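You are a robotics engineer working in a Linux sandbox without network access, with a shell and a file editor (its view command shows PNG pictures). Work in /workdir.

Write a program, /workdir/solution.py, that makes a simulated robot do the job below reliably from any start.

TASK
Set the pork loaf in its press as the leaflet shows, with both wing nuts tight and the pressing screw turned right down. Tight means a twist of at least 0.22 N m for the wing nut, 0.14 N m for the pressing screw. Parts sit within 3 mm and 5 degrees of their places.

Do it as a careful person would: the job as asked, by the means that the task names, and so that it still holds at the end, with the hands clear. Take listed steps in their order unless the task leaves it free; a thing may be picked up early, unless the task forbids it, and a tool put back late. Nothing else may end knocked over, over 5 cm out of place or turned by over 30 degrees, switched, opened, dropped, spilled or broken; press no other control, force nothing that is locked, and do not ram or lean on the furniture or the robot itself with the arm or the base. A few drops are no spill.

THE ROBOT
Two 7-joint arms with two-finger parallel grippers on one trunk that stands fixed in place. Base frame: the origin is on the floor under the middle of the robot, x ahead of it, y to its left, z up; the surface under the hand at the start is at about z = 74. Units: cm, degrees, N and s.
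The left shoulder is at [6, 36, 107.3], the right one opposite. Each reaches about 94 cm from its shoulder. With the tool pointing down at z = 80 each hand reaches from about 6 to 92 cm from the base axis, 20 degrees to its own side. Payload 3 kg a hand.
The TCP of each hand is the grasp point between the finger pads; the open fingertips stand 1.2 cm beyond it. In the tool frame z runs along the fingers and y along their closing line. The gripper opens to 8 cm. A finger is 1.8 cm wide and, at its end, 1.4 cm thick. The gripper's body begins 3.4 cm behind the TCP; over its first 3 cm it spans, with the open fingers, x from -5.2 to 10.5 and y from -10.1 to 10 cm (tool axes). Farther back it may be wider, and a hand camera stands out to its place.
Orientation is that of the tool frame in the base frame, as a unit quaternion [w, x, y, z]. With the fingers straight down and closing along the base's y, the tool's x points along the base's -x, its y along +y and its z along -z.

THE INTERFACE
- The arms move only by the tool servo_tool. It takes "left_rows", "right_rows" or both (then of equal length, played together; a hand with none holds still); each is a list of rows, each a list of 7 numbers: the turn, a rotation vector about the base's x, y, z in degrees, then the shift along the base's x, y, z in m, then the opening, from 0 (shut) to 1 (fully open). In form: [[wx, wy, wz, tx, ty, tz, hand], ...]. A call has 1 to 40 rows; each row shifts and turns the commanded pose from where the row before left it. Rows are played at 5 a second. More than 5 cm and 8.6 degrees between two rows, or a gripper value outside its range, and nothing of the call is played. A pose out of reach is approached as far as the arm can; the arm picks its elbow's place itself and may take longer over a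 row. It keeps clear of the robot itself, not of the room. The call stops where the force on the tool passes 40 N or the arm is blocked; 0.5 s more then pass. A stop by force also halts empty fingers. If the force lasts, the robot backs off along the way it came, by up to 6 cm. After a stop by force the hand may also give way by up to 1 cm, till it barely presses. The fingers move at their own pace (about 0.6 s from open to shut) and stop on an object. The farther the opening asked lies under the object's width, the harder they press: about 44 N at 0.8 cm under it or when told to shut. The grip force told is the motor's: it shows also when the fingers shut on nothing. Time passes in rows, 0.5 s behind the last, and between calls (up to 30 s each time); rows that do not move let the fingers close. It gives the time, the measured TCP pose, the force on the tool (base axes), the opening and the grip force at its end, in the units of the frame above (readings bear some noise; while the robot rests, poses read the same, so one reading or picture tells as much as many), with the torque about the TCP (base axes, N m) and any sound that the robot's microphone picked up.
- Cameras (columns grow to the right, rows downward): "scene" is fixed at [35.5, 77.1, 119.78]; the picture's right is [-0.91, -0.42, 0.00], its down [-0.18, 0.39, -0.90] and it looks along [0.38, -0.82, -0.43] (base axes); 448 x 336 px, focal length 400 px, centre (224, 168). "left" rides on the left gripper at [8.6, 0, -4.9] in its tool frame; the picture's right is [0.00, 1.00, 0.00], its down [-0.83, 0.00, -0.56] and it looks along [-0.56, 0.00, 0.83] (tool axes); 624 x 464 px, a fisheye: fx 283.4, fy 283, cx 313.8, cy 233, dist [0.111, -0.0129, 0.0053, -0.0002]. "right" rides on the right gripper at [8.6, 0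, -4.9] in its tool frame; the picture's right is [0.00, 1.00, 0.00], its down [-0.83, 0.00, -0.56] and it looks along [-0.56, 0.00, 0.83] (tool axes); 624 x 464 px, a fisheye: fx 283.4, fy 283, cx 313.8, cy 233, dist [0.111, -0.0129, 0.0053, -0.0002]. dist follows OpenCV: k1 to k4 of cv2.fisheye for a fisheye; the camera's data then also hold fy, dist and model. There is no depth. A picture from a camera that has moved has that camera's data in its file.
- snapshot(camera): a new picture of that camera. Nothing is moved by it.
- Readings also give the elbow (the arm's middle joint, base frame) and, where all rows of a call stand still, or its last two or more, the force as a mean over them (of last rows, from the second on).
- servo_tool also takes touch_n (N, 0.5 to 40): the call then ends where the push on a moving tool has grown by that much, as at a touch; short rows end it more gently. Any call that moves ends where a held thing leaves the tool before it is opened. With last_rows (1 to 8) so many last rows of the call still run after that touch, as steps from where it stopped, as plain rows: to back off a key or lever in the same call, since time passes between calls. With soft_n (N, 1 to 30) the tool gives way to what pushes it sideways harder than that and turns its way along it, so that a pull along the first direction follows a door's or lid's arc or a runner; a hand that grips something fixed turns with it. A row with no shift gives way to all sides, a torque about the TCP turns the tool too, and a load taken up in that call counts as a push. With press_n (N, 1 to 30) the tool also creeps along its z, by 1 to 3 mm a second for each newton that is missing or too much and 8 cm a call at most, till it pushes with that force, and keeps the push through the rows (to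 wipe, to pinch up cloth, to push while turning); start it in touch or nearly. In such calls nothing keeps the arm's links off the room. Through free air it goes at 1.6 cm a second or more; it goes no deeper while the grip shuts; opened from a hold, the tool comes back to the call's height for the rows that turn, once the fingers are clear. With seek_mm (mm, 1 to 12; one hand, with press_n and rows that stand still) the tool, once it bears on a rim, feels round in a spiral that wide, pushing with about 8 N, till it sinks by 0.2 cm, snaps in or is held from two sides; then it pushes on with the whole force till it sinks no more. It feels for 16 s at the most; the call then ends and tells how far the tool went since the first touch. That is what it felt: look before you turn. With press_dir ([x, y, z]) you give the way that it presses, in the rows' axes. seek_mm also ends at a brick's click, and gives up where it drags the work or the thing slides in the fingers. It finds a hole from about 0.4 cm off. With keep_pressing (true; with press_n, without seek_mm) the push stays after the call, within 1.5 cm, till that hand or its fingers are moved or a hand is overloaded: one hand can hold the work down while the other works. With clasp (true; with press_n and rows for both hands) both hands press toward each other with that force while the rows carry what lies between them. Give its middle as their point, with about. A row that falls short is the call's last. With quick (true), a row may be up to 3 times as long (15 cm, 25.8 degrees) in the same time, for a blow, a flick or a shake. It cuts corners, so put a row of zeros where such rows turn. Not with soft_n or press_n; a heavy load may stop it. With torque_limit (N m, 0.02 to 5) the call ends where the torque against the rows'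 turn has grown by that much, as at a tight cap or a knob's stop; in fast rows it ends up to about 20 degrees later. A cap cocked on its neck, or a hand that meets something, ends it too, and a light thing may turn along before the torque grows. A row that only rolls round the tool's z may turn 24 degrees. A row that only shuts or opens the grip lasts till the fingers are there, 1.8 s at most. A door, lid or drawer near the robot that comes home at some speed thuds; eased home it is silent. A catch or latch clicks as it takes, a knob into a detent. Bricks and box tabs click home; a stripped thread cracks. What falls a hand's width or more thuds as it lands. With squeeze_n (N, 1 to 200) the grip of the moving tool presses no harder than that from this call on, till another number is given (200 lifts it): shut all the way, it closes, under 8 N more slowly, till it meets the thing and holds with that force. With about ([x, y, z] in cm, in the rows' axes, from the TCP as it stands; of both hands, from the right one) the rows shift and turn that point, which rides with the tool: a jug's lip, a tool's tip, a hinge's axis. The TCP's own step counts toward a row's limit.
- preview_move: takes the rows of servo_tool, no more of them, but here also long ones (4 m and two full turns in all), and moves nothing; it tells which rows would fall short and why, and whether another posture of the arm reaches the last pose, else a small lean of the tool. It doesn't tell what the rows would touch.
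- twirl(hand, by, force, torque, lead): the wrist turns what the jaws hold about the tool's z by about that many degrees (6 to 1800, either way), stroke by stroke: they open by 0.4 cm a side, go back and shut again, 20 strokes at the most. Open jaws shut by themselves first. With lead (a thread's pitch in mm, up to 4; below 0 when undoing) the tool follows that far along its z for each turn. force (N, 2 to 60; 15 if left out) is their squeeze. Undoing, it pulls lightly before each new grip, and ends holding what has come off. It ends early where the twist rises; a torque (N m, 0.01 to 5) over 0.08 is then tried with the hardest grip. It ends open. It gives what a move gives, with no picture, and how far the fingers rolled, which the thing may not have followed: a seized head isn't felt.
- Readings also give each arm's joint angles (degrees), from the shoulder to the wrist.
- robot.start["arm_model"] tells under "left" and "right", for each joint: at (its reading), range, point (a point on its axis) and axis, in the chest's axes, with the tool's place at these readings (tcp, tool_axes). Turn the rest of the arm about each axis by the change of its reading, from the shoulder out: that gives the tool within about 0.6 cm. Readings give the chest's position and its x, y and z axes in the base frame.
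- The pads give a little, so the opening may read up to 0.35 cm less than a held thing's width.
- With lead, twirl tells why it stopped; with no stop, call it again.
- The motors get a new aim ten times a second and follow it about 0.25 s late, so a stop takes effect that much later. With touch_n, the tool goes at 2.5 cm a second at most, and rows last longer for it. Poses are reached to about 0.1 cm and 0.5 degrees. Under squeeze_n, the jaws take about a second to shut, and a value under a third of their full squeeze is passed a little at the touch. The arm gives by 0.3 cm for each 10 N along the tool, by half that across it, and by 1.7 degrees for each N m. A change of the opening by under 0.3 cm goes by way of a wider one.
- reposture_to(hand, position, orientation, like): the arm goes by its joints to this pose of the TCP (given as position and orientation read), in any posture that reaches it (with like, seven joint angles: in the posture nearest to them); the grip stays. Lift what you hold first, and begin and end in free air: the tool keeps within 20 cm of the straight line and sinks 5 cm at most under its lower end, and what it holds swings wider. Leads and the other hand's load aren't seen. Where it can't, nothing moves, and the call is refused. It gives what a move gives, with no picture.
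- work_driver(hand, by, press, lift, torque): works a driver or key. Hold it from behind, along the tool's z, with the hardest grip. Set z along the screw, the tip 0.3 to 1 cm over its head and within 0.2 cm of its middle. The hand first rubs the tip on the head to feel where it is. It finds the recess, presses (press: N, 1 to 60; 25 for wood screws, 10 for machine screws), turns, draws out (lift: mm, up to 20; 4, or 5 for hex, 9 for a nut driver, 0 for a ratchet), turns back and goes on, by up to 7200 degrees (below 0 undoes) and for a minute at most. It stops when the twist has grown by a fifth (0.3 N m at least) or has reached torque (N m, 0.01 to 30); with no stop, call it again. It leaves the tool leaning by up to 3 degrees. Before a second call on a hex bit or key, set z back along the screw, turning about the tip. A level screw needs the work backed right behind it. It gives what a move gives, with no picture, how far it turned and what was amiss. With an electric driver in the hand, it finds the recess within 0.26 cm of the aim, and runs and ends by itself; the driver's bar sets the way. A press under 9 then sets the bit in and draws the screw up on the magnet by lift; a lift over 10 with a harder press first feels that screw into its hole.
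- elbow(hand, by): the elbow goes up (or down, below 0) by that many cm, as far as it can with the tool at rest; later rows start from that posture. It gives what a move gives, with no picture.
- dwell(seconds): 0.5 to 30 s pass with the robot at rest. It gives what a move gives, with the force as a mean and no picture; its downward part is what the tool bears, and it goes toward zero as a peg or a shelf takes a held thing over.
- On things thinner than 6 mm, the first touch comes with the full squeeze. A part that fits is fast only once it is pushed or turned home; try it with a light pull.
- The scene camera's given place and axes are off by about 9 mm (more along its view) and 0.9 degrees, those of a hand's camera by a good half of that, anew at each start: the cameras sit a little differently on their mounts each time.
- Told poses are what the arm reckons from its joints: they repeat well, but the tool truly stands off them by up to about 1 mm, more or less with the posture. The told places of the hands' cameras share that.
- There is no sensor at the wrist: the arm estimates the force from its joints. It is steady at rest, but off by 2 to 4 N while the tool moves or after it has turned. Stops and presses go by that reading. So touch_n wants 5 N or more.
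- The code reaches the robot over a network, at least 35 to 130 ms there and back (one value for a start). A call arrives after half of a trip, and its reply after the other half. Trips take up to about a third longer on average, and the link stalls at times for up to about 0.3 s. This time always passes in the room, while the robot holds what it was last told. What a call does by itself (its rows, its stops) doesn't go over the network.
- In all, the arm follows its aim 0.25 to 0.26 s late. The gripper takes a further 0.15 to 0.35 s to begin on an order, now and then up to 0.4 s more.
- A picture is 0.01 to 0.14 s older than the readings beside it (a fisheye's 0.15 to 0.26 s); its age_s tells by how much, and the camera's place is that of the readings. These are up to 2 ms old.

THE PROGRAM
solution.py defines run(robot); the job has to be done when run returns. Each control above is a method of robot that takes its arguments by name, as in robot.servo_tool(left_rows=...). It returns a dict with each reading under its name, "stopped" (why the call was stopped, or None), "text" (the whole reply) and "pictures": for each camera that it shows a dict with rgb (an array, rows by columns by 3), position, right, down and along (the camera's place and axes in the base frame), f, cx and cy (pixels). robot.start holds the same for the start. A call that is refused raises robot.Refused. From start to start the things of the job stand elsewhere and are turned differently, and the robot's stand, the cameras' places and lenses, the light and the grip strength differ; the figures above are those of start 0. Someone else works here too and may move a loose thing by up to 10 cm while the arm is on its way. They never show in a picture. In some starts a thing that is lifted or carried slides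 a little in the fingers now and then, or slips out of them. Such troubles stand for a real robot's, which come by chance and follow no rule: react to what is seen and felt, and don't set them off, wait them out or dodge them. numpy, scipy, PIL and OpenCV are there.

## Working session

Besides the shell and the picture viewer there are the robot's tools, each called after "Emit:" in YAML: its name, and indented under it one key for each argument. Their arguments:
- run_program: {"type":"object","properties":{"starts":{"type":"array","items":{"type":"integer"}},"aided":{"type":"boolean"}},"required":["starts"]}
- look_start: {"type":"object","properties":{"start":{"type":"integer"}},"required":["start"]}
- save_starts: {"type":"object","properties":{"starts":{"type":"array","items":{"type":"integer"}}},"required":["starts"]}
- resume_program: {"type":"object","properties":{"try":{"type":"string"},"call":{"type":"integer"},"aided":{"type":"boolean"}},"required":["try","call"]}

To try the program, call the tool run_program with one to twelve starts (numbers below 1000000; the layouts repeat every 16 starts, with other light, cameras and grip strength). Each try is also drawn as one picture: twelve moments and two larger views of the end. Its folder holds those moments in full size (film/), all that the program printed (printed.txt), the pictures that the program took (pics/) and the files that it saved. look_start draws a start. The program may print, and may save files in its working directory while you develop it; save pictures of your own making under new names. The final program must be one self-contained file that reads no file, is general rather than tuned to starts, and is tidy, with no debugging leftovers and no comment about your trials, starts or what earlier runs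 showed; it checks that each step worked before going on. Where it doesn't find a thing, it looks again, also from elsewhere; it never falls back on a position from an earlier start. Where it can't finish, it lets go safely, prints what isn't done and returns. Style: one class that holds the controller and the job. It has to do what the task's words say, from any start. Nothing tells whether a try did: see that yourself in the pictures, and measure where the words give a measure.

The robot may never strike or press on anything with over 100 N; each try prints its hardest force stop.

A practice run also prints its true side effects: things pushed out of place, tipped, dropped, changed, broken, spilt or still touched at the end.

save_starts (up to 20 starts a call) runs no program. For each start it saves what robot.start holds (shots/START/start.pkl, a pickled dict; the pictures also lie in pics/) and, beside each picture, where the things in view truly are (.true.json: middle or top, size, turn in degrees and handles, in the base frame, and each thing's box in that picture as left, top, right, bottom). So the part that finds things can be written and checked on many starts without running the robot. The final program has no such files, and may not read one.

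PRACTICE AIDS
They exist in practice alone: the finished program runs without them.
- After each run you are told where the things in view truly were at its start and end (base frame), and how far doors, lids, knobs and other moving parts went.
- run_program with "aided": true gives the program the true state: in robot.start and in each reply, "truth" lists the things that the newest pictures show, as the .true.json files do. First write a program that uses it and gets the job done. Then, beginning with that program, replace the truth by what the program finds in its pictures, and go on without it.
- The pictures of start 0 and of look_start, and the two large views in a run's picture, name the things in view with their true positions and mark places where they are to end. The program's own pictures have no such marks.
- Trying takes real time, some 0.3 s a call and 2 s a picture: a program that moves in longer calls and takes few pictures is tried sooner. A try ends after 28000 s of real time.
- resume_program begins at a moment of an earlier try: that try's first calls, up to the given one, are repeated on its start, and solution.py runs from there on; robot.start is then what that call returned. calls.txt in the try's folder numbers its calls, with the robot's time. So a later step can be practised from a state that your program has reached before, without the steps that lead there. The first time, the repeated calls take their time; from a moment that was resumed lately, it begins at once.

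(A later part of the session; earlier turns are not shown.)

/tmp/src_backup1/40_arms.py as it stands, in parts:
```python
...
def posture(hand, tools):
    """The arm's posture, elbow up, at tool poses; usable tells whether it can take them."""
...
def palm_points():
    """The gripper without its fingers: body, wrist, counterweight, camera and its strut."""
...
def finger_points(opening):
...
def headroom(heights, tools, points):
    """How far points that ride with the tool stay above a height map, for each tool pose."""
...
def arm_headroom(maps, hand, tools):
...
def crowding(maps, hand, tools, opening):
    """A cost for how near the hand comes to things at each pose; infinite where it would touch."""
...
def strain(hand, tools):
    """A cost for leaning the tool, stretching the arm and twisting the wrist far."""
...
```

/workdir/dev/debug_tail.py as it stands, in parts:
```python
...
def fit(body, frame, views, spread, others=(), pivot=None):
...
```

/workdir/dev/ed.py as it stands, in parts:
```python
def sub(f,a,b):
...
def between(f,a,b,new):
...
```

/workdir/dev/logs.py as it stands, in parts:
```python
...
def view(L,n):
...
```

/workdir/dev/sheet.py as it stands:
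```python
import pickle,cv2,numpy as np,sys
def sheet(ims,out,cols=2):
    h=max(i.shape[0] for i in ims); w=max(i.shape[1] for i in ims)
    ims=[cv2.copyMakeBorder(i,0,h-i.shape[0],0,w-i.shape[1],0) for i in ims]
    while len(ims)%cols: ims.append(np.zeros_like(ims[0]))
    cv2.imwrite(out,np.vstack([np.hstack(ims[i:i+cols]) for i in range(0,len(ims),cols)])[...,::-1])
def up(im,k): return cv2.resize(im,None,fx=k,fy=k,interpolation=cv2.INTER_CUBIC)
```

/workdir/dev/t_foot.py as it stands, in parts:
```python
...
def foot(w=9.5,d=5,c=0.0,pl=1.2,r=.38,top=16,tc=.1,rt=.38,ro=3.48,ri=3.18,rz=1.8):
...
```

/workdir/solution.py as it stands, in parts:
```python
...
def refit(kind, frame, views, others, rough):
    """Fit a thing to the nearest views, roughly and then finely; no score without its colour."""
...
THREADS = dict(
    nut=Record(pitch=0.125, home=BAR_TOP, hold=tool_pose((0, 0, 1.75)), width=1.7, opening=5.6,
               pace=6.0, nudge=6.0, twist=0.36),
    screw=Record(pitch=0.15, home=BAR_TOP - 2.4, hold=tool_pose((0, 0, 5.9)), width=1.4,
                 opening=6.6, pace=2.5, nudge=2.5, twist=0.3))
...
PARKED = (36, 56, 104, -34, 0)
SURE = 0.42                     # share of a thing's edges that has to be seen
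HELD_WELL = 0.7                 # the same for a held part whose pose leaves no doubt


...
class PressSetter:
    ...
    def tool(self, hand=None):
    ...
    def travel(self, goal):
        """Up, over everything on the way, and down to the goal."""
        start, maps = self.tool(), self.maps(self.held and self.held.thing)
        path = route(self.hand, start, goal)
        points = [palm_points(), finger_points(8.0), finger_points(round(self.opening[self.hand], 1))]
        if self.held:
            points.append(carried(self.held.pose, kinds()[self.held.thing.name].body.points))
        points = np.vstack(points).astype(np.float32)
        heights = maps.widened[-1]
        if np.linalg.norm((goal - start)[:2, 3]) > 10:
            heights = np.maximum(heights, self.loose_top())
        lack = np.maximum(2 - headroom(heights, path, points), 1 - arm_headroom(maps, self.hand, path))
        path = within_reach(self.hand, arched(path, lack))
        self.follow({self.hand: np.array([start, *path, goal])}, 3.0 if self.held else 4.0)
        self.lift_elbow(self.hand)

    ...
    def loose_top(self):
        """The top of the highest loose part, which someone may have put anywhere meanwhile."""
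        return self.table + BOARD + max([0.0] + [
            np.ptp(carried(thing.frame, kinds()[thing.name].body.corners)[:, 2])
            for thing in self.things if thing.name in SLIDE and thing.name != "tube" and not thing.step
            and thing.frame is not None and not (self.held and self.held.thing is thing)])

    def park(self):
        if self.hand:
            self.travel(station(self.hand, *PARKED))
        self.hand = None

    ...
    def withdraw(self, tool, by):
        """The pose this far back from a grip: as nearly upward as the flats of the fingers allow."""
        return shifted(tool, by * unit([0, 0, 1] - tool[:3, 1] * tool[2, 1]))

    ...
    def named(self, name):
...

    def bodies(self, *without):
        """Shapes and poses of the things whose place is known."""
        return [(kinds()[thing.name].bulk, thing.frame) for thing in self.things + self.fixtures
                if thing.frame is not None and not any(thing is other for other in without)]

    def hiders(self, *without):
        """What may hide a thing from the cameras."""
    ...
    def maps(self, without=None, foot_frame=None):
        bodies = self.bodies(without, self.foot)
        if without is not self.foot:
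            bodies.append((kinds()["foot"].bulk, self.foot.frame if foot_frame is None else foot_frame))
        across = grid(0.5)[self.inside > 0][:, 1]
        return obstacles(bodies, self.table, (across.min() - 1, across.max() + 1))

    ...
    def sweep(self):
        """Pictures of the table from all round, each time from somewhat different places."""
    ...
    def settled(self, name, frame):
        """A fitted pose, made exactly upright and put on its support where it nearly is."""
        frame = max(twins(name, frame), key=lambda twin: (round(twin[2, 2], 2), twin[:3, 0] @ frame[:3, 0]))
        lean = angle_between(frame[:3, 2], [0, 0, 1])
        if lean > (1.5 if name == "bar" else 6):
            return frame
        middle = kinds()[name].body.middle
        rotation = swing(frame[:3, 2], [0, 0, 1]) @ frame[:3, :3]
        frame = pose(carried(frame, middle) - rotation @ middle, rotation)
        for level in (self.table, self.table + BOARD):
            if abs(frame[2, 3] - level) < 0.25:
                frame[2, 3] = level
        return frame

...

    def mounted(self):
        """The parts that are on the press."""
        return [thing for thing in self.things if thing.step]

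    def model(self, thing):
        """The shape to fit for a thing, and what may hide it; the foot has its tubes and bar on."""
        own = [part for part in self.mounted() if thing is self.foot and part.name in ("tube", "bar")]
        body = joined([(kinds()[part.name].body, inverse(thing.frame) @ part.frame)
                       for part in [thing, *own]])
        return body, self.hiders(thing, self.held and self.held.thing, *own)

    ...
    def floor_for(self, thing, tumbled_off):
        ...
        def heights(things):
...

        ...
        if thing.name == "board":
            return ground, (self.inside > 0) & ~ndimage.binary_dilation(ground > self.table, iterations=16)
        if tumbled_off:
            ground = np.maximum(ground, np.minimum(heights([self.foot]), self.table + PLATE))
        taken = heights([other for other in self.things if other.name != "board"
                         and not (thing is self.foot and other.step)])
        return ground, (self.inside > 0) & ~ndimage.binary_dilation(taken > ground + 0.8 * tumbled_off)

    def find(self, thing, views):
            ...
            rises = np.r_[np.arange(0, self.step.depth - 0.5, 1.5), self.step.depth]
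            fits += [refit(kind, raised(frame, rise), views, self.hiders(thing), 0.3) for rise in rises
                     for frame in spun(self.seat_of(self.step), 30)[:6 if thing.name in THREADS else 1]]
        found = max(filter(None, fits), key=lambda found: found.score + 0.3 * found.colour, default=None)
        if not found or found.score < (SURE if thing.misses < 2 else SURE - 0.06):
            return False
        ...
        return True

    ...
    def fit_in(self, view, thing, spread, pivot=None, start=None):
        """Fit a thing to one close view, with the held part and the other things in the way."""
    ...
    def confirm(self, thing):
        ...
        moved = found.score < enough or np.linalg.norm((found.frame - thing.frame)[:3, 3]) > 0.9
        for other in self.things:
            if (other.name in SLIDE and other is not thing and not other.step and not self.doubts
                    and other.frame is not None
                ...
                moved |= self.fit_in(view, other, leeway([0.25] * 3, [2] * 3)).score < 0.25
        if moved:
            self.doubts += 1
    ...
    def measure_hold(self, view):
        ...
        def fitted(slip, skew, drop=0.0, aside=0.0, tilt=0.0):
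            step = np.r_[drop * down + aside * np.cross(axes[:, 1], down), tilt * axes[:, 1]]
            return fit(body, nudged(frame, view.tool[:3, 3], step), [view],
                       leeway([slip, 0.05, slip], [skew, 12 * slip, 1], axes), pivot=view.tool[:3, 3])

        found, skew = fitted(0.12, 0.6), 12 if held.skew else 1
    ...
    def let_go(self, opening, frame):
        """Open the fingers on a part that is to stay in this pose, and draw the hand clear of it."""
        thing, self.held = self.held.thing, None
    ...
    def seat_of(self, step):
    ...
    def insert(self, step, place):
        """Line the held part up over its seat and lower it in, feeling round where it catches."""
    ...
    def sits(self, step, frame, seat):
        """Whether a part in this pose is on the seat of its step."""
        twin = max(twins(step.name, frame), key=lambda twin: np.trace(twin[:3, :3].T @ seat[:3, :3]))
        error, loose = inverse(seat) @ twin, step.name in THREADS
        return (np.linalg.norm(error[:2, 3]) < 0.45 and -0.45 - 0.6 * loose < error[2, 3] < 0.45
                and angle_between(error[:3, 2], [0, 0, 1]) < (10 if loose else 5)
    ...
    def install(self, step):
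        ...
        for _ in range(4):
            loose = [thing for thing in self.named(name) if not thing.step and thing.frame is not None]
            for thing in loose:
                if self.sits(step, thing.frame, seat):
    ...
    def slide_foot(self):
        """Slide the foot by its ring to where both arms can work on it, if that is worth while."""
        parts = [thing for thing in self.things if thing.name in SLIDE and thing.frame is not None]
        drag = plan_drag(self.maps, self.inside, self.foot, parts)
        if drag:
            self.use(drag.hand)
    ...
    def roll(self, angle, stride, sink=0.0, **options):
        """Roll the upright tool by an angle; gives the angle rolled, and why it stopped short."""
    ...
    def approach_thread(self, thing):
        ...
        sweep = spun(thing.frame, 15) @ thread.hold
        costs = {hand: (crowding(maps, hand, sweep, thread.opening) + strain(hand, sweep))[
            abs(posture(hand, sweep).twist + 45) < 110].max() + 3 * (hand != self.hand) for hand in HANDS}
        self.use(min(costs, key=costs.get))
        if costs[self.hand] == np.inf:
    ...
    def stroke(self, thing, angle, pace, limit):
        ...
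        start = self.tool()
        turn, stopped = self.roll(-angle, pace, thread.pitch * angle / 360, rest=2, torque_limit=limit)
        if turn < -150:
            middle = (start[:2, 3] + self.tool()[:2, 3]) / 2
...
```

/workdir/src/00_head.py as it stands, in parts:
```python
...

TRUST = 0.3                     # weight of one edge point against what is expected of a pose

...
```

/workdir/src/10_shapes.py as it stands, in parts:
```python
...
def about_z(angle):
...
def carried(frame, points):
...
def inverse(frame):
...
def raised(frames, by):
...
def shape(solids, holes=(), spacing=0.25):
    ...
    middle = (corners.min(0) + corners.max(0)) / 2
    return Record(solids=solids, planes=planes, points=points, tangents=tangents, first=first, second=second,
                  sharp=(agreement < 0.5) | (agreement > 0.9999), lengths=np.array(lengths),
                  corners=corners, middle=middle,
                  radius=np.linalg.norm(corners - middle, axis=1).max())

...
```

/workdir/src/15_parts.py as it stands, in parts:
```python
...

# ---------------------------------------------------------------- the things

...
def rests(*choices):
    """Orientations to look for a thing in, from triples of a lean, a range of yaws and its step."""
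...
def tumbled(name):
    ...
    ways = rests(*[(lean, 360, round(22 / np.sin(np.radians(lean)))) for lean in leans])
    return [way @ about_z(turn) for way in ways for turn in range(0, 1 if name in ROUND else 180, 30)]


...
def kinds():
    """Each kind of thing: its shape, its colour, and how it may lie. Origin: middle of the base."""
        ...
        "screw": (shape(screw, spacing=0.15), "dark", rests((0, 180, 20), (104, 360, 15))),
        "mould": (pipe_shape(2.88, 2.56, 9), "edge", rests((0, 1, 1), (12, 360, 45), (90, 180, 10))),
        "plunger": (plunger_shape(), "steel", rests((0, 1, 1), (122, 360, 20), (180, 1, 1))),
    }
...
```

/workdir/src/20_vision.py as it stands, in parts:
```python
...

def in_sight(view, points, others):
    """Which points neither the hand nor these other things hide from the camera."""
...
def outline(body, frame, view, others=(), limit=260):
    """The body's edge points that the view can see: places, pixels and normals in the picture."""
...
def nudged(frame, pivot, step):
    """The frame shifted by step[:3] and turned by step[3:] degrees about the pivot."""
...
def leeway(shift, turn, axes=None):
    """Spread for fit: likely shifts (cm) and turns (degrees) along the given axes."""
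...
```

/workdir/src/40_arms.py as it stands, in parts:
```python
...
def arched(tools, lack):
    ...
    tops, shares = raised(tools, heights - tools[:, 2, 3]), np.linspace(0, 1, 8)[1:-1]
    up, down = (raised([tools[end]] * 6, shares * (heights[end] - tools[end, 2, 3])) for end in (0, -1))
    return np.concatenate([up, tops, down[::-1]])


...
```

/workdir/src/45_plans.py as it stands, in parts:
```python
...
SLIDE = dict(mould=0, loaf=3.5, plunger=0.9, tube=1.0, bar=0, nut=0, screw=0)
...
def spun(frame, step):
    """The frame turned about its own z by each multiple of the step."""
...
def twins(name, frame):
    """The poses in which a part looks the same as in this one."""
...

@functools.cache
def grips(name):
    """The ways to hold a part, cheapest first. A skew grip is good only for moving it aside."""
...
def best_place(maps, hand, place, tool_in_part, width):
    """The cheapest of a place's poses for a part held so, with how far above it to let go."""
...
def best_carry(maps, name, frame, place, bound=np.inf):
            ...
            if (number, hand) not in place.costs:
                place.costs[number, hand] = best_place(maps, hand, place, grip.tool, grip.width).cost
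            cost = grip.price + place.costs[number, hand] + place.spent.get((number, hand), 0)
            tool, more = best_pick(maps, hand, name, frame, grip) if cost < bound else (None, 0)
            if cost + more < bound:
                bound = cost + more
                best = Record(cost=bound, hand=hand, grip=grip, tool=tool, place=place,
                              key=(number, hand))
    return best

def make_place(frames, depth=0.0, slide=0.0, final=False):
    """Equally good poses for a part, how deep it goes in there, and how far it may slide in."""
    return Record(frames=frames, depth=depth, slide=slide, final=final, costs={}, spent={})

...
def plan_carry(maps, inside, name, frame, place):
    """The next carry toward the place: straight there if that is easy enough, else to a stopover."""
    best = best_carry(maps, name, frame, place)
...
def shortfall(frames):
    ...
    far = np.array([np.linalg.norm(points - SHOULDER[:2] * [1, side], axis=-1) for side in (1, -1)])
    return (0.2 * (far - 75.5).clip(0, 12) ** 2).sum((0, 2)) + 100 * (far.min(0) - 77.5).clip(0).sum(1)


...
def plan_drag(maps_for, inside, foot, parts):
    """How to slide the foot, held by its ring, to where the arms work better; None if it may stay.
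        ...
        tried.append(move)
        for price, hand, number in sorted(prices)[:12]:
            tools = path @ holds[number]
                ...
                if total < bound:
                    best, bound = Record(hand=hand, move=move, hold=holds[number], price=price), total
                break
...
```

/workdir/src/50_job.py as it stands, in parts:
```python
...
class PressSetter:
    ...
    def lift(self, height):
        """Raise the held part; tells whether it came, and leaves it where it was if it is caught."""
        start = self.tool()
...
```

```bash
cd /workdir && cat > /tmp/p2.py <<'EOF'
import sys; sys.path.insert(0,'dev')
from ed import *
H,S,P,A,L,V='src/00_head.py','src/10_shapes.py','src/15_parts.py','src/40_arms.py','src/45_plans.py','src/20_vision.py'
t=open(H).read()
t=t[:t.index('TRUST = 0.3')]+'''# The robot.
HANDS = ("left", "right")
SIDE = dict(left=1, right=-1)
SHOULDER = np.array([6, 36, 107.3])
REACH = 71.1                    # farthest that the wrist is taken from the shoulder
DOWN = np.diag([-1.0, 1, -1])   # the tool's axes with the fingers pointing down
FINGERTIP = 1.17                # how far the fingers stand beyond the tool's point

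# The press: heights above the underside of its foot, and where the rods stand along it.
PLATE, RING_TOP, TUBE_TOP, BAR_TOP, ROD_TOP = 1.2, 1.9, 13.2, 14.4, 16.0
RODS = (-7.0, 7.0)
SHANK = 2.3                     # length of the pressing screw below its collar
BOARD = 0.8                     # thickness of the boards that the parts are laid out on
ROUND = ("mould", "loaf", "plunger", "tube")
TWO_ENDED = ("mould", "loaf", "tube", "bar")

# Seeing.
AREA = np.array([[44.0, 116.0], [-72.0, 76.0]])     # x and y of the region that is searched
COLOURS = ("table", "bamboo", "steel", "edge", "dark", "red", "green", "brass")
LARGE = 12.0                    # radius above which a thing can only lie flat
TRUST = 0.3                     # weight of one edge point against what is expected of a pose
SURE = 0.42                     # share of a thing's edges that has to be seen
HELD_WELL = 0.7                 # the same for a held part whose pose leaves no doubt

# Planning.
MARGINS = (0.2, 0.4, 0.8, 1.4, 2.4)     # clearances at which the room for the hand is judged
STOPOVER_PRICE = 9.0            # cost of putting a part down to grip it anew
DRAG_PRICE = 6.0                # cost of sliding the press foot
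'''
open(H,'w').write(t)
sub(J,'''SURE = 0.42                     # share of a thing's edges that has to be seen
HELD_WELL = 0.7                 # the same for a held part whose pose leaves no doubt
''','')
t=open(P).read()
i=t.index('@functools.cache\ndef hand_shape'); j=t.index('# ---------------------------------------------------------------- the things')
hand=t[i:j]; open(P,'w').write(t[:i]+t[j:])
sub(V,'def in_sight(',hand+'def in_sight(')
sub(S,'''    return Record(solids=solids, planes=planes, points=points, tangents=tangents, first=first, second=second,
                  sharp=(agreement < 0.5) | (agreement > 0.9999), lengths=np.array(lengths),
                  corners=corners, middle=middle,
''','''    return Record(solids=solids, planes=planes, points=points, tangents=tangents, first=first,
                  second=second, sharp=(agreement < 0.5) | (agreement > 0.9999),
                  lengths=np.array(lengths), corners=corners, middle=middle,
''')
sub(P,'''    return [way @ about_z(turn) for way in ways for turn in range(0, 1 if name in ROUND else 180, 30)]
''','''    turns = [0] if name in ROUND else range(0, 180, 30)
    return [way @ about_z(turn) for way in ways for turn in turns]
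''')
sub(P,'''"edge", rests((0, 1, 1), (12, 360, 45), (90, 180, 10))),''','''"edge",
                  rests((0, 1, 1), (12, 360, 45), (90, 180, 10))),''')
sub(A,'''    up, down = (raised([tools[end]] * 6, shares * (heights[end] - tools[end, 2, 3])) for end in (0, -1))
''','''    up, down = (raised([tools[end]] * 6, shares * (heights[end] - tools[end, 2, 3]))
                for end in (0, -1))
''')
sub(L,'''                place.costs[number, hand] = best_place(maps, hand, place, grip.tool, grip.width).cost
            cost = grip.price + place.costs[number, hand] + place.spent.get((number, hand), 0)
''','''                spot = best_place(maps, hand, place, grip.tool, grip.width)
                place.costs[number, hand] = spot.cost
            cost = grip.price + place.costs[number, hand]
''')
sub(L,'''                best = Record(cost=bound, hand=hand, grip=grip, tool=tool, place=place,
                              key=(number, hand))
''','''                best = Record(cost=bound, hand=hand, grip=grip, tool=tool, place=place)
''')
sub(L,', costs={}, spent={})',', costs={})')
sub(L,'''"""The next carry toward the place: straight there if that is easy enough, else to a stopover."""''','''"""The next carry toward the place: straight there if that is easy, else to a stopover."""''')
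sub(L,'''    return (0.2 * (far - 75.5).clip(0, 12) ** 2).sum((0, 2)) + 100 * (far.min(0) - 77.5).clip(0).sum(1)
''','''    return ((0.2 * (far - 75.5).clip(0, 12) ** 2).sum((0, 2))
            + 100 * (far.min(0) - 77.5).clip(0).sum(1))
''')
sub(L,'Record(hand=hand, move=move, hold=holds[number], price=price), total','Record(hand=hand, move=move, hold=holds[number]), total')
sub(L,'for price, hand, number in sorted(prices)[:12]:','for _, hand, number in sorted(prices)[:12]:')
sub(J,'''"""Raise the held part; tells whether it came, and leaves it where it was if it is caught."""''','''"""Raise the held part; tells whether it came. One that is caught stays where it was."""''')
sub(J,'''        points = [palm_points(), finger_points(8.0), finger_points(round(self.opening[self.hand], 1))]
''','''        opening = round(self.opening[self.hand], 1)
        points = [palm_points(), finger_points(8.0), finger_points(opening)]
''')
sub(J,'''        lack = np.maximum(2 - headroom(heights, path, points), 1 - arm_headroom(maps, self.hand, path))
''','''        lack = np.maximum(2 - headroom(heights, path, points),
                          1 - arm_headroom(maps, self.hand, path))
''')
between(J,'        return self.table + BOARD + max([0.0] + [','    def park(','''        sizes = [np.ptp(carried(part.frame, kinds()[part.name].body.corners)[:, 2])
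                 for part in self.loose() if part.name != "tube"]
        return self.table + BOARD + max(sizes, default=0.0)

''')
sub(J,'''    def bodies(self, *without):''','''    def loose(self):
        """The parts that are known to lie about: neither on the press nor in the hand."""
        return [thing for thing in self.things
                if thing.name in SLIDE and thing.frame is not None and not thing.step
                and not (self.held and self.held.thing is thing)]

    def mounted(self):
        """The parts that are on the press."""
        return [thing for thing in self.things if thing.step]

    def bodies(self, *without):''')
sub(J,'''    def mounted(self):
        """The parts that are on the press."""
        return [thing for thing in self.things if thing.step]

    def model(''','''    def model(''')
sub(J,'''"""The pose this far back from a grip: as nearly upward as the flats of the fingers allow."""''','''"""The pose this far back from a grip, as nearly upward as the fingers' flats allow."""''')
sub(J,'''            bodies.append((kinds()["foot"].bulk, self.foot.frame if foot_frame is None else foot_frame))
''','''            frame = self.foot.frame if foot_frame is None else foot_frame
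            bodies.append((kinds()["foot"].bulk, frame))
''')
sub(J,'''        frame = max(twins(name, frame), key=lambda twin: (round(twin[2, 2], 2), twin[:3, 0] @ frame[:3, 0]))
''','''        frame = max(twins(name, frame),
                    key=lambda twin: (round(twin[2, 2], 2), twin[:3, 0] @ frame[:3, 0]))
''')
sub(J,'''        own = [part for part in self.mounted() if thing is self.foot and part.name in ("tube", "bar")]
''','''        own = [part for part in self.mounted()
               if thing is self.foot and part.name in ("tube", "bar")]
''')
sub(J,'''            return ground, (self.inside > 0) & ~ndimage.binary_dilation(ground > self.table, iterations=16)
''','''            taken = ndimage.binary_dilation(ground > self.table, iterations=16)
            return ground, (self.inside > 0) & ~taken
''')
sub(J,'''        taken = heights([other for other in self.things if other.name != "board"
                         and not (thing is self.foot and other.step)])
        return ground, (self.inside > 0) & ~ndimage.binary_dilation(taken > ground + 0.8 * tumbled_off)
''','''        tops = heights([other for other in self.things if other.name != "board"
                        and not (thing is self.foot and other.step)])
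        taken = ndimage.binary_dilation(tops > ground + 0.8 * tumbled_off)
        return ground, (self.inside > 0) & ~taken
''')
sub(J,'''            fits += [refit(kind, raised(frame, rise), views, self.hiders(thing), 0.3) for rise in rises
                     for frame in spun(self.seat_of(self.step), 30)[:6 if thing.name in THREADS else 1]]
        found = max(filter(None, fits), key=lambda found: found.score + 0.3 * found.colour, default=None)
''','''            seats = spun(self.seat_of(self.step), 30)[:6 if thing.name in THREADS else 1]
            fits += [refit(kind, raised(seat, rise), views, self.hiders(thing), 0.3)
                     for rise in rises for seat in seats]
        found = max(filter(None, fits), key=lambda found: found.score + 0.3 * found.colour,
                    default=None)
''')
between(J,'''        for other in self.things:
            if (other.name in SLIDE and other is not thing''','        if moved:','''        for other in [] if self.doubts else self.loose():
            if other is not thing and np.linalg.norm((other.frame - thing.frame)[:2, 3]) < 16:
                edges = outline(kinds()[other.name].body, other.frame, view, self.hiders(other))[0]
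                if len(edges) > 60:
                    moved |= self.fit_in(view, other, leeway([0.25] * 3, [2] * 3)).score < 0.25
''')
sub(J,'''            return fit(body, nudged(frame, view.tool[:3, 3], step), [view],
                       leeway([slip, 0.05, slip], [skew, 12 * slip, 1], axes), pivot=view.tool[:3, 3])
''','''            spread, pivot = leeway([slip, 0.05, slip], [skew, 12 * slip, 1], axes), view.tool[:3, 3]
            return fit(body, nudged(frame, pivot, step), [view], spread, pivot=pivot)
''')
sub(J,'''"""Open the fingers on a part that is to stay in this pose, and draw the hand clear of it."""''','''"""Open the fingers on a part that is to stay in this pose, and draw the hand clear."""''')
sub(J,'''        twin = max(twins(step.name, frame), key=lambda twin: np.trace(twin[:3, :3].T @ seat[:3, :3]))
        error, loose = inverse(seat) @ twin, step.name in THREADS
''','''        error = max(inverse(seat) @ twins(step.name, frame), key=np.trace)
        loose = step.name in THREADS
''')
sub(J,'''            loose = [thing for thing in self.named(name) if not thing.step and thing.frame is not None]
''','''            loose = [thing for thing in self.loose() if thing.name == name]
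''')
sub(J,'''        parts = [thing for thing in self.things if thing.name in SLIDE and thing.frame is not None]
        drag = plan_drag(self.maps, self.inside, self.foot, parts)
''','''        drag = plan_drag(self.maps, self.inside, self.foot, self.loose())
''')
sub(J,'''        costs = {hand: (crowding(maps, hand, sweep, thread.opening) + strain(hand, sweep))[
            abs(posture(hand, sweep).twist + 45) < 110].max() + 3 * (hand != self.hand) for hand in HANDS}
''','''        costs = {}
        for hand in HANDS:
            tools = sweep[abs(posture(hand, sweep).twist + 45) < 110]
            worst = (crowding(maps, hand, tools, thread.opening) + strain(hand, tools)).max()
            costs[hand] = worst + 3 * (hand != self.hand)
''')
sub(J,'''        turn, stopped = self.roll(-angle, pace, thread.pitch * angle / 360, rest=2, torque_limit=limit)
''','''        sink = thread.pitch * angle / 360
        turn, stopped = self.roll(-angle, pace, sink, rest=2, torque_limit=limit)
''')
EOF
python3 /tmp/p2.py && ./build.sh && awk 'length>100{print FILENAME":"FNR": "$0}' solution.py; python3 -c "
import solution" && grep -n "spent\|\.key\b\|drag.price" solution.py dev/debug_tail.py; head -50 solution.py; cat dev/t_plan.py | head -30
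```

```text
"""Sets a wrapped pork loaf in its screw press, with two arms and their hand cameras.

Lengths are in cm, angles in degrees, forces in N. Poses are 4 x 4 matrices in the base frame.
"""
import functools
import itertools
from types import SimpleNamespace as Record

import cv2
import numpy as np
from scipy import ndimage
from scipy.linalg import block_diag
from scipy.optimize import least_squares
from scipy.spatial import ConvexHull
from scipy.spatial.transform import Rotation, Slerp

# The robot.
HANDS = ("left", "right")
SIDE = dict(left=1, right=-1)
SHOULDER = np.array([6, 36, 107.3])
REACH = 71.1                    # farthest that the wrist is taken from the shoulder
DOWN = np.diag([-1.0, 1, -1])   # the tool's axes with the fingers pointing down
FINGERTIP = 1.17                # how far the fingers stand beyond the tool's point

# The press: heights above the underside of its foot, and where the rods stand along it.
PLATE, RING_TOP, TUBE_TOP, BAR_TOP, ROD_TOP = 1.2, 1.9, 13.2, 14.4, 16.0
RODS = (-7.0, 7.0)
SHANK = 2.3                     # length of the pressing screw below its collar
BOARD = 0.8                     # thickness of the boards that the parts are laid out on
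ROUND = ("mould", "loaf", "plunger", "tube")
TWO_ENDED = ("mould", "loaf", "tube", "bar")

# Seeing.
AREA = np.array([[44.0, 116.0], [-72.0, 76.0]])     # x and y of the region that is searched
COLOURS = ("table", "bamboo", "steel", "edge", "dark", "red", "green", "brass")
LARGE = 12.0                    # radius above which a thing can only lie flat
TRUST = 0.3                     # weight of one edge point against what is expected of a pose
SURE = 0.42                     # share of a thing's edges that has to be seen
HELD_WELL = 0.7                 # the same for a held part whose pose leaves no doubt

# Planning.
MARGINS = (0.2, 0.4, 0.8, 1.4, 2.4)     # clearances at which the room for the hand is judged
STOPOVER_PRICE = 9.0            # cost of putting a part down to grip it anew
DRAG_PRICE = 6.0                # cost of sliding the press foot


# ---------------------------------------------------------------- poses

def pose(position=(0, 0, 0), rotation=None):
    matrix = np.eye(4)
import sys; sys.path.insert(0,'/workdir/dev')
from env import *
SEATS=[('mould',0,1,.6),('loaf',0,1,9),('plunger',0,8.8,1.2),('tube',-7,1,15),('tube',7,1,15),('bar',0,13,3),('nut',-7,15.3,.7),('nut',7,15.3,.7),('screw',0,13.7,.5)]
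for s in map(int,sys.argv[1:]):
    t0=time.time()
    th,inside=pickle.load(open(f'/workdir/dev/found{s}.pkl','rb')); th=[Record(name=n,frame=f,done=False) for n,f in th]
    b=min([t for t in th if t.name=='board'],key=lambda t:t.frame[1,3]); F=b.frame if b.frame[1,0]<0 else b.frame@pose(rotation=about_z(180)); th.append(Record(name='rack',frame=F))
    ys=grid(.5)[inside>0][:,1]; sides=(ys.min()-1,ys.max()+1)
    foot=[t for t in th if t.name=='foot'][0]; foot.frame=pose([*foot.frame[:2,3],74],about_z(heading(foot.frame[:3,0])))
    M=lambda *ex:obstacles([(kinds()[t.name].bulk,t.frame) for t in th if all(t is not e for e in ex)],74.,sides)
    d=plan_drag(lambda ex,F:obstacles([(kinds()[t.name].bulk,F if t is foot else t.frame) for t in th if t is not ex],74.,sides),inside,foot,[t for t in th if t.name in SLIDE]); out=['sf%.0f'%shortfall(foot.frame[None])[0]]
    if d:
        foot.frame=slid(foot.frame,d.move[None])[0]; out.append('drag %s %s c%.1f p%.0f sf%.0f'%(d.hand[0],d.move,d.price,lean_of(d.hold),shortfall(foot.frame[None])[0]))
    for name,x,z,depth in SEATS:
        t=[t for t in th if t.name==name and not t.done][0]; G=foot.frame@pose((x,0,z))
        for leg in range(4):
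            m=M(t); place=make_place(twins(name,G) if name=='bar' else spun(G,10),depth,SLIDE[name],True)
            c=plan_carry(m,inside,name,t.frame,place)
            if c is None: out.append(name+' NONE'); break
            p=best_place(m,c.hand,c.place,c.grip.tool,c.grip.width)
            out.append('%s%s %s%.0f/%.0f c%.1f'%(name[:3],'' if c.place.final else '*',c.hand[0],lean_of(c.tool),lean_of(p.frame@c.grip.tool),c.cost)+(' r%.1f'%p.rise if p.rise else '')+(' s%d'%c.grip.skew if c.grip.skew else ''))
            t.frame=p.frame
            if c.place.final and c.cost<3: out.pop()
            if c.place.final: break
        t.frame=G; t.done=True
    print(s,'%.0fs'%(time.time()-t0),', '.join(out),flush=True)
```

```bash
cd /workdir
./build.sh debug
```

```text
(no output)
```

Emit:
run_program:
  starts: [26,27,30,31,18,25]

```text
start 26: the program ran to its end; ended at 1019 s after 521 calls; force stops 0; side effects: none; picture: runs/026_start26/film.png
truly, at the start (base frame, cm): press foot middle [73.9, 1.1, 82.0], turned -23.0 degrees; steel mould middle [55.2, 26.4, 78.5], turned -44.0 degrees; wrapped pork loaf middle [67.0, 33.3, 78.7], turned 61.0 degrees; press plunger middle [56.0, 7.9, 75.5], turned 48.0 degrees; cross bar middle [75.9, -44.0, 75.8], turned -102.0 degrees; spacer tube middle [67.1, 20.6, 80.8], turned -87.0 degrees; spacer tube middle [79.0, 21.3, 80.8], turned -87.0 degrees; wing nut middle [66.4, -38.1, 75.9], turned -21.0 degrees; wing nut middle [60.6, -43.3, 75.9], turned 116.0 degrees; pressing screw middle [59.5, -31.6, 77.8], turned -157.0 degrees; bamboo board middle [72.5, 31.4, 75.9], turned -87.0 degrees; bamboo board middle [69.9, -29.9, 75.7], turned -84.0 degrees
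truly, at the end (base frame, cm): press foot middle [67.4, 1.4, 82.0], turned -44.0 degrees; steel mould middle [67.5, 1.5, 79.7], turned 6.0 degrees; press plunger middle [67.5, 1.5, 84.5], turned 21.0 degrees; cross bar middle [67.5, 1.4, 87.8], turned -44.0 degrees; spacer tube middle [62.4, 6.3, 81.2], turned -102.0 degrees; spacer tube middle [72.4, -3.5, 81.2], turned -54.0 degrees; wing nut middle [62.4, 6.3, 89.5], turned 151.0 degrees
[36 s1] trouble: things near the foot are not where they were
[521 s14] done: the loaf is in the press, and the nuts and the screw are tight

start 27: the program ran to its end; ended at 1176 s after 576 calls; force stops 0; side effects: none; picture: runs/026_start27/film.png
truly, at the start (base frame, cm): press foot middle [71.4, -6.9, 82.0], turned -177.0 degrees; steel mould middle [78.6, 33.4, 79.3], turned -37.0 degrees; wrapped pork loaf middle [68.3, 29.0, 78.7], turned -53.0 degrees; press plunger middle [83.8, 17.3, 76.1], turned 167.0 degrees; cross bar middle [70.7, -34.7, 75.9], turned 68.0 degrees; spacer tube middle [64.4, 16.1, 80.8], turned -96.0 degrees; spacer tube middle [76.3, 14.9, 80.8], turned -96.0 degrees; wing nut middle [56.1, -23.7, 75.1], turned 148.0 degrees; wing nut middle [61.2, -37.7, 75.9], turned -169.0 degrees; pressing screw middle [55.1, -16.7, 77.0], turned -30.0 degrees; bamboo board middle [71.4, 26.0, 75.9], turned -96.0 degrees; bamboo board middle [71.0, -31.0, 75.7], turned -90.0 degrees
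truly, at the end (base frame, cm): press foot middle [65.2, -1.6, 82.0], turned -172.0 degrees; steel mould middle [65.2, -1.5, 79.7], turned 156.0 degrees; press plunger middle [65.2, -1.5, 84.5], turned 36.0 degrees; cross bar middle [65.2, -1.6, 87.8], turned 7.0 degrees; spacer tube middle [72.1, -0.6, 81.2], turned -157.0 degrees; spacer tube middle [58.3, -2.5, 81.2], turned -116.0 degrees; wing nut middle [72.1, -0.6, 89.5], turned 162.0 degrees; wing nut middle [58.2, -2.5, 89.5], turned 132.0 degrees; pressing screw middle [65.2, -1.6, 89.0], turned -73.0 degrees
[59 s3] trouble: the arm was stopped: stopped in row 7 (left hand): the held thing left the tool; the commanded pose is now the measured one
[576 s14] done: the loaf is in the press, and the nuts and the screw are tight

start 30: the program ran to its end; ended at 1317 s after 644 calls; force stops 0; side effects: none; picture: runs/026_start30/film.png
truly, at the start (base frame, cm): press foot middle [77.2, 8.0, 82.0], turned 87.0 degrees; steel mould middle [76.7, 47.0, 79.3], turned -60.0 degrees; wrapped pork loaf middle [90.0, 36.8, 76.4], turned -89.0 degrees; press plunger middle [57.2, 44.5, 76.0], turned 165.0 degrees; cross bar middle [71.4, -27.5, 75.9], turned 95.0 degrees; spacer tube middle [63.9, 28.4, 80.8], turned -94.0 degrees; spacer tube middle [75.9, 27.5, 80.8], turned -94.0 degrees; wing nut middle [74.0, -14.9, 75.9], turned -82.0 degrees; wing nut middle [57.8, -23.2, 75.9], turned -65.0 degrees; pressing screw middle [67.1, -8.4, 77.8], turned 50.0 degrees; bamboo board middle [70.1, -21.8, 75.7], turned -100.0 degrees
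truly, at the end (base frame, cm): press foot middle [67.4, 6.8, 82.0], turned 129.0 degrees; steel mould middle [67.4, 6.8, 79.7], turned -29.0 degrees; press plunger middle [67.5, 6.8, 84.5], turned -107.0 degrees; cross bar middle [67.5, 6.8, 87.8], turned 129.0 degrees; spacer tube middle [63.1, 12.3, 81.2], turned -108.0 degrees; spacer tube middle [71.9, 1.4, 81.2], turned -112.0 degrees; wing nut middle [63.0, 12.3, 89.5], turned -41.0 degrees; wing nut middle [71.8, 1.4, 89.5], turned -49.0 degrees; pressing screw middle [67.5, 6.8, 89.0], turned 78.0 degrees
[81 s3] trouble: the loaf cannot be put there as it is held
[146 s3] trouble: the loaf cannot be put there as it is held
[644 s14] done: the loaf is in the press, and the nuts and the screw are tight

start 31: the program ran to its end; ended at 1115 s after 548 calls; force stops 0; side effects: none; picture: runs/026_start31/film.png
truly, at the start (base frame, cm): press foot middle [68.6, 2.2, 82.0], turned -148.0 degrees; steel mould middle [76.3, 26.9, 79.3], turned 97.0 degrees; wrapped pork loaf middle [83.7, 28.6, 78.7], turned -95.0 degrees; press plunger middle [54.7, 25.1, 75.5], turned -140.0 degrees; cross bar middle [82.0, -27.1, 75.8], turned -106.0 degrees; spacer tube middle [67.4, 20.7, 80.8], turned -88.0 degrees; spacer tube middle [79.4, 21.1, 80.8], turned -88.0 degrees; wing nut middle [70.3, -22.1, 75.9], turned -65.0 degrees; wing nut middle [66.4, -31.5, 75.9], turned 178.0 degrees; pressing screw middle [56.9, -18.2, 77.0], turned 97.0 degrees; bamboo board middle [71.0, -26.0, 75.7], turned -90.0 degrees; bamboo board middle [73.1, 31.4, 75.9], turned -88.0 degrees
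truly, at the end (base frame, cm): press foot middle [68.6, 2.3, 82.0], turned -148.0 degrees; steel mould middle [68.6, 2.2, 79.7], turned 7.0 degrees; press plunger middle [68.7, 2.2, 84.5], turned 171.0 degrees; cross bar middle [68.7, 2.3, 87.8], turned -148.0 degrees; spacer tube middle [62.7, -1.4, 81.2], turned -101.0 degrees; spacer tube middle [74.5, 6.0, 81.2], turned -89.0 degrees; wing nut middle [62.7, -1.4, 89.5], turned -62.0 degrees; wing nut middle [74.5, 6.0, 89.5], turned 80.0 degrees; pressing screw middle [68.7, 2.3, 89.0], turned 112.0 degrees
[93 s6] trouble: the tube has left the fingers: None
[548 s14] done: the loaf is in the press, and the nuts and the screw are tight

start 18: the program ran to its end; ended at 582 s after 246 calls; force stops 0; side effects: none; picture: runs/026_start18/film.png
truly, at the start (base frame, cm): press foot middle [68.7, -2.9, 82.0], turned 168.0 degrees; steel mould middle [55.2, 32.2, 78.5], turned -164.0 degrees; wrapped pork loaf middle [83.3, 34.8, 78.7], turned -171.0 degrees; press plunger middle [68.1, 36.7, 76.3], turned 133.0 degrees; cross bar middle [73.1, -46.6, 75.7], turned 105.0 degrees; spacer tube middle [66.1, 17.1, 80.8], turned -93.0 degrees; spacer tube middle [78.1, 16.5, 80.8], turned -93.0 degrees; wing nut middle [62.4, -34.4, 75.9], turned 81.0 degrees; wing nut middle [65.7, -38.7, 75.9], turned -112.0 degrees; pressing screw middle [64.6, -16.0, 77.8], turned 58.0 degrees; bamboo board middle [72.7, 27.3, 75.9], turned -93.0 degrees; bamboo board middle [72.1, -32.4, 75.7], turned -97.0 degrees
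truly, at the end (base frame, cm): press foot middle [68.7, -2.9, 82.0], turned 168.0 degrees; steel mould middle [55.2, 32.2, 78.5], turned -164.0 degrees; wrapped pork loaf middle [83.3, 34.8, 78.7], turned -171.0 degrees; press plunger middle [68.1, 36.7, 76.3], turned 133.0 degrees; cross bar middle [73.1, -46.6, 75.7], turned 105.0 degrees; spacer tube middle [66.1, 17.1, 80.8], turned -93.0 degrees; spacer tube middle [78.1, 16.5, 80.8], turned -93.0 degrees; wing nut middle [62.4, -34.4, 75.9], turned 81.0 degrees; wing nut middle [65.7, -38.7, 75.9], turned -112.0 degrees; pressing screw middle [64.6, -16.0, 77.8], turned 58.0 degrees
[23 s1] trouble: not found: loaf, plunger
[53 s1] trouble: not found: loaf, plunger
[82 s2] trouble: no mould is seen that a hand can take
[109 s2] trouble: no mould is seen that a hand can take
[136 s2] trouble: no mould is seen that a hand can take
[162 s2] trouble: no mould is seen that a hand can take
[188 s2] trouble: no mould is seen that a hand can take
[215 s2] trouble: no mould is seen that a hand can take
[241 s2] trouble: no mould is seen that a hand can take
[246 s2] not done: put the mould in place; put the loaf in place; put the plunger in place; put the tube in place; put the tube in place; put the bar in place; put the nut in place; tighten the nut; put the nut in place; tighten the nut; put the screw in place; tighten the screw; move the hands clear

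start 25: the program ran to its end; ended at 1291 s after 637 calls; force stops 0; side effects: none; picture: runs/026_start25/film.png
truly, at the start (base frame, cm): press foot middle [74.5, -3.1, 82.0], turned -94.0 degrees; steel mould middle [61.5, -4.0, 78.5], turned 106.0 degrees; wrapped pork loaf middle [72.0, 36.1, 78.7], turned 41.0 degrees; press plunger middle [56.8, 17.4, 75.5], turned 160.0 degrees; cross bar middle [70.7, -47.0, 76.0], turned -99.0 degrees; spacer tube middle [66.4, 15.5, 80.8], turned -88.0 degrees; spacer tube middle [78.4, 15.9, 80.8], turned -88.0 degrees; wing nut middle [66.7, -27.4, 75.9], turned -55.0 degrees; wing nut middle [60.7, -43.6, 75.9], turned -168.0 degrees; pressing screw middle [57.3, -21.1, 77.8], turned 104.0 degrees; bamboo board middle [69.3, -34.4, 75.7], turned -83.0 degrees; bamboo board middle [72.0, 26.2, 75.9], turned -88.0 degrees
truly, at the end (base frame, cm): press foot middle [71.1, -2.3, 82.0], turned -98.0 degrees; steel mould middle [71.1, -2.3, 79.7], turned 131.0 degrees; press plunger middle [71.0, -2.3, 84.5], turned 163.0 degrees; cross bar middle [71.1, -2.4, 87.8], turned -98.0 degrees; spacer tube middle [70.1, -9.2, 81.2], turned -104.0 degrees; spacer tube middle [72.1, 4.6, 81.2], turned -96.0 degrees; wing nut middle [72.0, 4.6, 89.5], turned -157.0 degrees; wing nut middle [70.1, -9.3, 89.5], turned 117.0 degrees; pressing screw middle [71.1, -2.4, 89.0], turned 72.0 degrees
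[68 s3] trouble: the loaf is not seen to sit where it should
[165 s8] trouble: things near the nut are not where they were
[637 s14] done: the loaf is in the press, and the nuts and the screw are tight
```

```bash
cd /workdir; cut -c1-520 runs/026_start18/log.txt | head -20; ls runs/026_start18/pics | head -5; cat dev/logs.py dev/t_survey.py dev/env.py
```

```text
[0 t0] == stage 1 slide_foot
[20 t24]    elbow right [-7.3, -34.6, -25.4] [-16.2, -32.8, -17.0]
[23 t28] survey v0 35s table 74.00 boa[ 72.2 -32.3  74.6] boa[72.7 27.2 74.6] lea[99.8  1.8 87.3] foo[68.7 -2.9 82. ] bar[ 73.2 -46.6  75.6]T3 tub[78.1 16.5 80.8] tub[66.1 17.1 80.8] nut[ 65.7 -38.7  76. ] nut[ 62.4 -34.3  76. ] scr[ 64.6 -16.   77.8] mou[55.2 32.2 78.5] rac[ 72.9 -31.8  76.1]
trouble: not found: loaf, plunger
[46 t90]    elbow right [-2.0, -36.6, -30.5] [-26.1, -32.1, -7.2]
[49 t95]    elbow left [-4.9, -35.6, -27.9] [-10.0, -34.3, -23.0]
[52 t97]    elbow right [5.8, 22.7, 24.9] [5.8, 22.7, 24.9]
[53 t97] survey v14 19s table 74.00 boa[ 72.2 -32.3  74.6] boa[72.7 27.2 74.6] lea[99.6  1.7 87.3] foo[68.7 -2.9 82. ] bar[ 73.2 -46.6  75.6]T2 tub[78.1 16.5 80.8] tub[66.1 17.1 80.8] nut[ 65.7 -38.7  76. ] nut[ 62.4 -34.3  76. ] scr[ 64.6 -15.9  77.8] mou[55.2 32.2 78.5] rac[ 72.9 -31.8  76.1]
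trouble: not found: loaf, plunger
[69 t136]    elbow right [-15.3, 8.7, 26.8] [-15.3, 8.7, 26.8]
[81 t154]    elbow left [-7.9, -34.6, -24.9] [-16.0, -33.0, -17.1]
[82 t154] survey v28 29s table 74.00 boa[ 72.2 -32.3  74.6] boa[72.7 27.2 74.6] lea[99.6  1.8 87.3] foo[68.7 -2.9 82. ] bar[ 73.2 -46.6  75.6]T2 tub[78.1 16.5 80.8] tub[66.1 17.1 80.8] nut[ 65.7 -38.7  76. ] nut[ 62.4 -34.3  76. ] scr[ 64.6 -16.   77.8] mou[55.1 32.2 78.5] rac[ 73.  -31.8  76.1]
[82 t154] == stage 2 install mould
trouble: no mould is seen that a hand can take
[106 t216]    elbow right [-3.5, -36.0, -29.4] [-18.4, -32.7, -15.1]
[109 t220] survey v42 26s table 74.00 boa[ 72.2 -32.3  74.6] boa[72.7 27.2 74.6] lea[99.7  1.7 87.3] foo[68.7 -2.9 82. ] bar[ 73.2 -46.6  75.6]T2 tub[78.1 16.5 80.8] tub[66.1 17.1 80.8] nut[ 65.7 -38.7  76. ] nut[ 62.4 -34.3  76. ] scr[ 64.6 -16.   77.8] mou[55.2 32.2 78.5] rac[ 72.9 -31.8  76.1]
trouble: no mould is seen that a hand can take
[132 t282]    elbow right [-4.4, -35.8, -28.3] [-9.3, -34.4, -23.6]
[135 t287]    elbow left [-7.4, -34.6, -25.4] [-16.8, -32.7, -16.5]
[136 t287] survey v56 19s table 74.00 boa[ 72.2 -32.3  74.6] boa[72.7 27.2 74.6] lea[99.6  1.7 87.5] foo[68.7 -2.9 82. ] bar[ 73.2 -46.6  75.7]T2 tub[78.1 16.4 80.8] tub[66.1 17.1 80.8] nut[ 65.7 -38.7  76. ] nut[ 62.4 -34.3  76. ] scr[ 64.6 -15.9  77.8] mou[55.2 32.2 78.5] rac[ 72.9 -31.8  76.1]
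000_left.json
000_left.png
000_right.json
000_right.png
000_scene.json
from env import *
def load(run):
    L=pickle.load(open(glob.glob('/workdir/runs/%s*/log.pkl'%run)[0],'rb')); return L
def view(L,n):
    d=L['views'][n]; rgb=cv2.imdecode(d['jpg'],1)
    pic=dict(rgb=rgb,right=d['told_axes'][0],down=d['told_axes'][1],along=d['told_axes'][2],position=d['told_eye'],f=d['focal'][0],fy=d['focal'][1],cx=d['centre'][0],cy=d['centre'][1],dist=d['bend'][::-1][1:])
    v=make_view(pic,d['hand'],d['tool'],d['width']); correct_view(v,L['mounts'][d['hand']]); paint(v,L['tints'][d['hand']]); return v
def show_fit(L,k,size=440,margin=1.25):
    f=L['fits'][k]; v=view(L,f['view']); others=[(kinds()[n].bulk,fr) for n,fr in f['others']]
    body=joined([(kinds()[n].body,fr) for n,fr in f['parts']]) if f.get('parts') else kinds()[f['name']].body
    im=overlay(body,f['frame'],v,size,others,margin); cv2.putText(im,'#%d v%d %s %.2f'%(k,f['view'],f['name'],f['score']),(3,14),0,.5,(255,255,0),1); return im
if __name__=='__main__':
    L=load(sys.argv[1]); ims=[]
    for a in sys.argv[2:]:
        ims.append(view(L,int(a[1:])).rgb if a[0]=='v' else show_fit(L,int(a)))
    sheet(ims,'/workdir/v/a.png',2 if sys.argv[2][0]=='v' else 3)
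"""python t_survey.py SURVEYS starts... : the controller's survey on the recorded sweeps"""
import sys; sys.path.insert(0,'/workdir/dev')
from env import *
exec(compile(open('/workdir/src/50_job.py').read(),'job','exec'))
NAME={'press foot':'foot','steel mould':'mould','wrapped pork loaf':'loaf','press plunger':'plunger','cross bar':'bar','spacer tube':'tube','wing nut':'nut','pressing screw':'screw','bamboo board':'board'}
_search=search; COL={}
def search(kind,*a):
    r=_search(kind,*a); COL.setdefault(kind.name,[]).append(r.colour if r else -1); return r
for s in map(int,sys.argv[2:]):
    V=survey_of(s); t0=time.time(); job=PressSetter(Record(start={})); job.sweep=lambda:V; job.surveys=int(sys.argv[1]); COL.clear()
    mounting_errors=lambda views:dict(left=CAL[s][:6],right=CAL[s][6:12])
    try: job.survey()
    except Trouble as e: print(e)
    T=truth_of(s); out=[]
    for r in job.things:
        if r.frame is None: out.append('%s NONE c%.2f'%(r.name,COL[r.name].pop(0))); continue
        c=carried(r.frame,kinds()[r.name].body.middle); ts=[t for t in T if NAME.get(t['name'],'leaflet')==r.name]
        tilt=angle_between(r.frame[:3,2],[0,0,1]); txt='%s %.2f c%.2f'%(r.name[:3],r.score,COL[r.name].pop(0))
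        if ts:
            t=min(ts,key=lambda t:np.linalg.norm(c-t['centre'])); e=np.linalg.norm((c-t['centre'])[:2 if r.name=='board' else 3]); dt=min(abs(tilt-t['tilt']),abs(180-tilt-t['tilt']))
            dy=wrapped(2*(heading(r.frame[:3,0])-t['yaw']))/2 if r.name in('board','foot','bar','nut','screw') else 0
            txt+=' !e%.1f t%.0f y%.0f'%(e,dt,dy) if e>.25 or dt>3 or abs(dy)>5 else ''
        out.append(txt)
    print(s,'%.0fs'%(time.time()-t0),' '.join(out),flush=True)
import sys,glob,pickle,json,time; sys.path.insert(0,'/workdir/dev')
from sheet import *
np.set_printoptions(linewidth=200,suppress=True,precision=2)
for f in sorted(glob.glob('/workdir/src/[0-4]*.py')): exec(compile(open(f).read(),f,'exec'))
CAL=pickle.load(open('/workdir/dev/cal.pkl','rb'))
RC=np.array([[0,1,0],[-.8272,0,-.5619],[-.5619,0,.8272]])
def views_of(path,s):
    out=[]
    for sh in pickle.load(open(glob.glob(path)[0]+'/shots.pkl','rb')):
        h=sh['cam']; p=sh['pic']
        R=Rotation.from_matrix(np.array([p['right'],p['down'],p['along']]).T@RC).as_matrix()
        v=make_view(p,h,pose(p['position']-R@[8.6,0,-4.9],R),sh['read'][h+'_gripper_width']); v.tag=sh['tag']
        correct_view(v,CAL[s][:6] if h=='left' else CAL[s][6:12]); out.append(v)
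    return out
def survey_of(s): return views_of(f'/workdir/runs/00[45]_start{s}',s)
def truth_of(s):
    out=[];seen=set()
    for c in ['scene','left','right']:
        for t in json.load(open(f'/workdir/shots/{s}/pics/000_{c}.true.json'))['things']:
            k=(t['name'],tuple(t['centre']))
            if k not in seen: seen.add(k); out.append(t)
    return out
def overlay(body,frame,v,size=300,others=(),margin=1.25):
    P,px,n=outline(body,frame,v,others,limit=400)
    if len(px)==0: return np.zeros((size,size,3),np.uint8)
    c=(px.min(0)+px.max(0))/2; r=(px.max(0)-px.min(0)).max()/2*margin+4; k=size/2/r
    im=cv2.warpAffine(v.rgb,np.array([[k,0,size/2-k*c[0]],[0,k,size/2-k*c[1]]]),(size,size),flags=cv2.INTER_CUBIC)
    for q in (px-c)*k+size/2: cv2.circle(im,(int(q[0]*16),int(q[1]*16)),12,(0,255,255),-1,cv2.LINE_AA,4)
    return im
def ortho(v,frame,w,h,k=100,cx=0,cy=0,grid=True):
    X,Y=np.meshgrid(cx+np.arange(-w/2,w/2,1/k),cy-np.arange(-h/2,h/2,1/k))
    im=sample(v.rgb,project(v,carried(frame,np.stack([X,Y,0*X],-1)))[0],cv2.INTER_CUBIC)
    if grid:
        m=((abs(X-np.round(X/grid)*grid)<.5/k+1e-6)|(abs(Y-np.round(Y/grid)*grid)<.5/k+1e-6)); im[m]=im[m]//2+np.array([0,127,127],np.uint8)
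    return im
```

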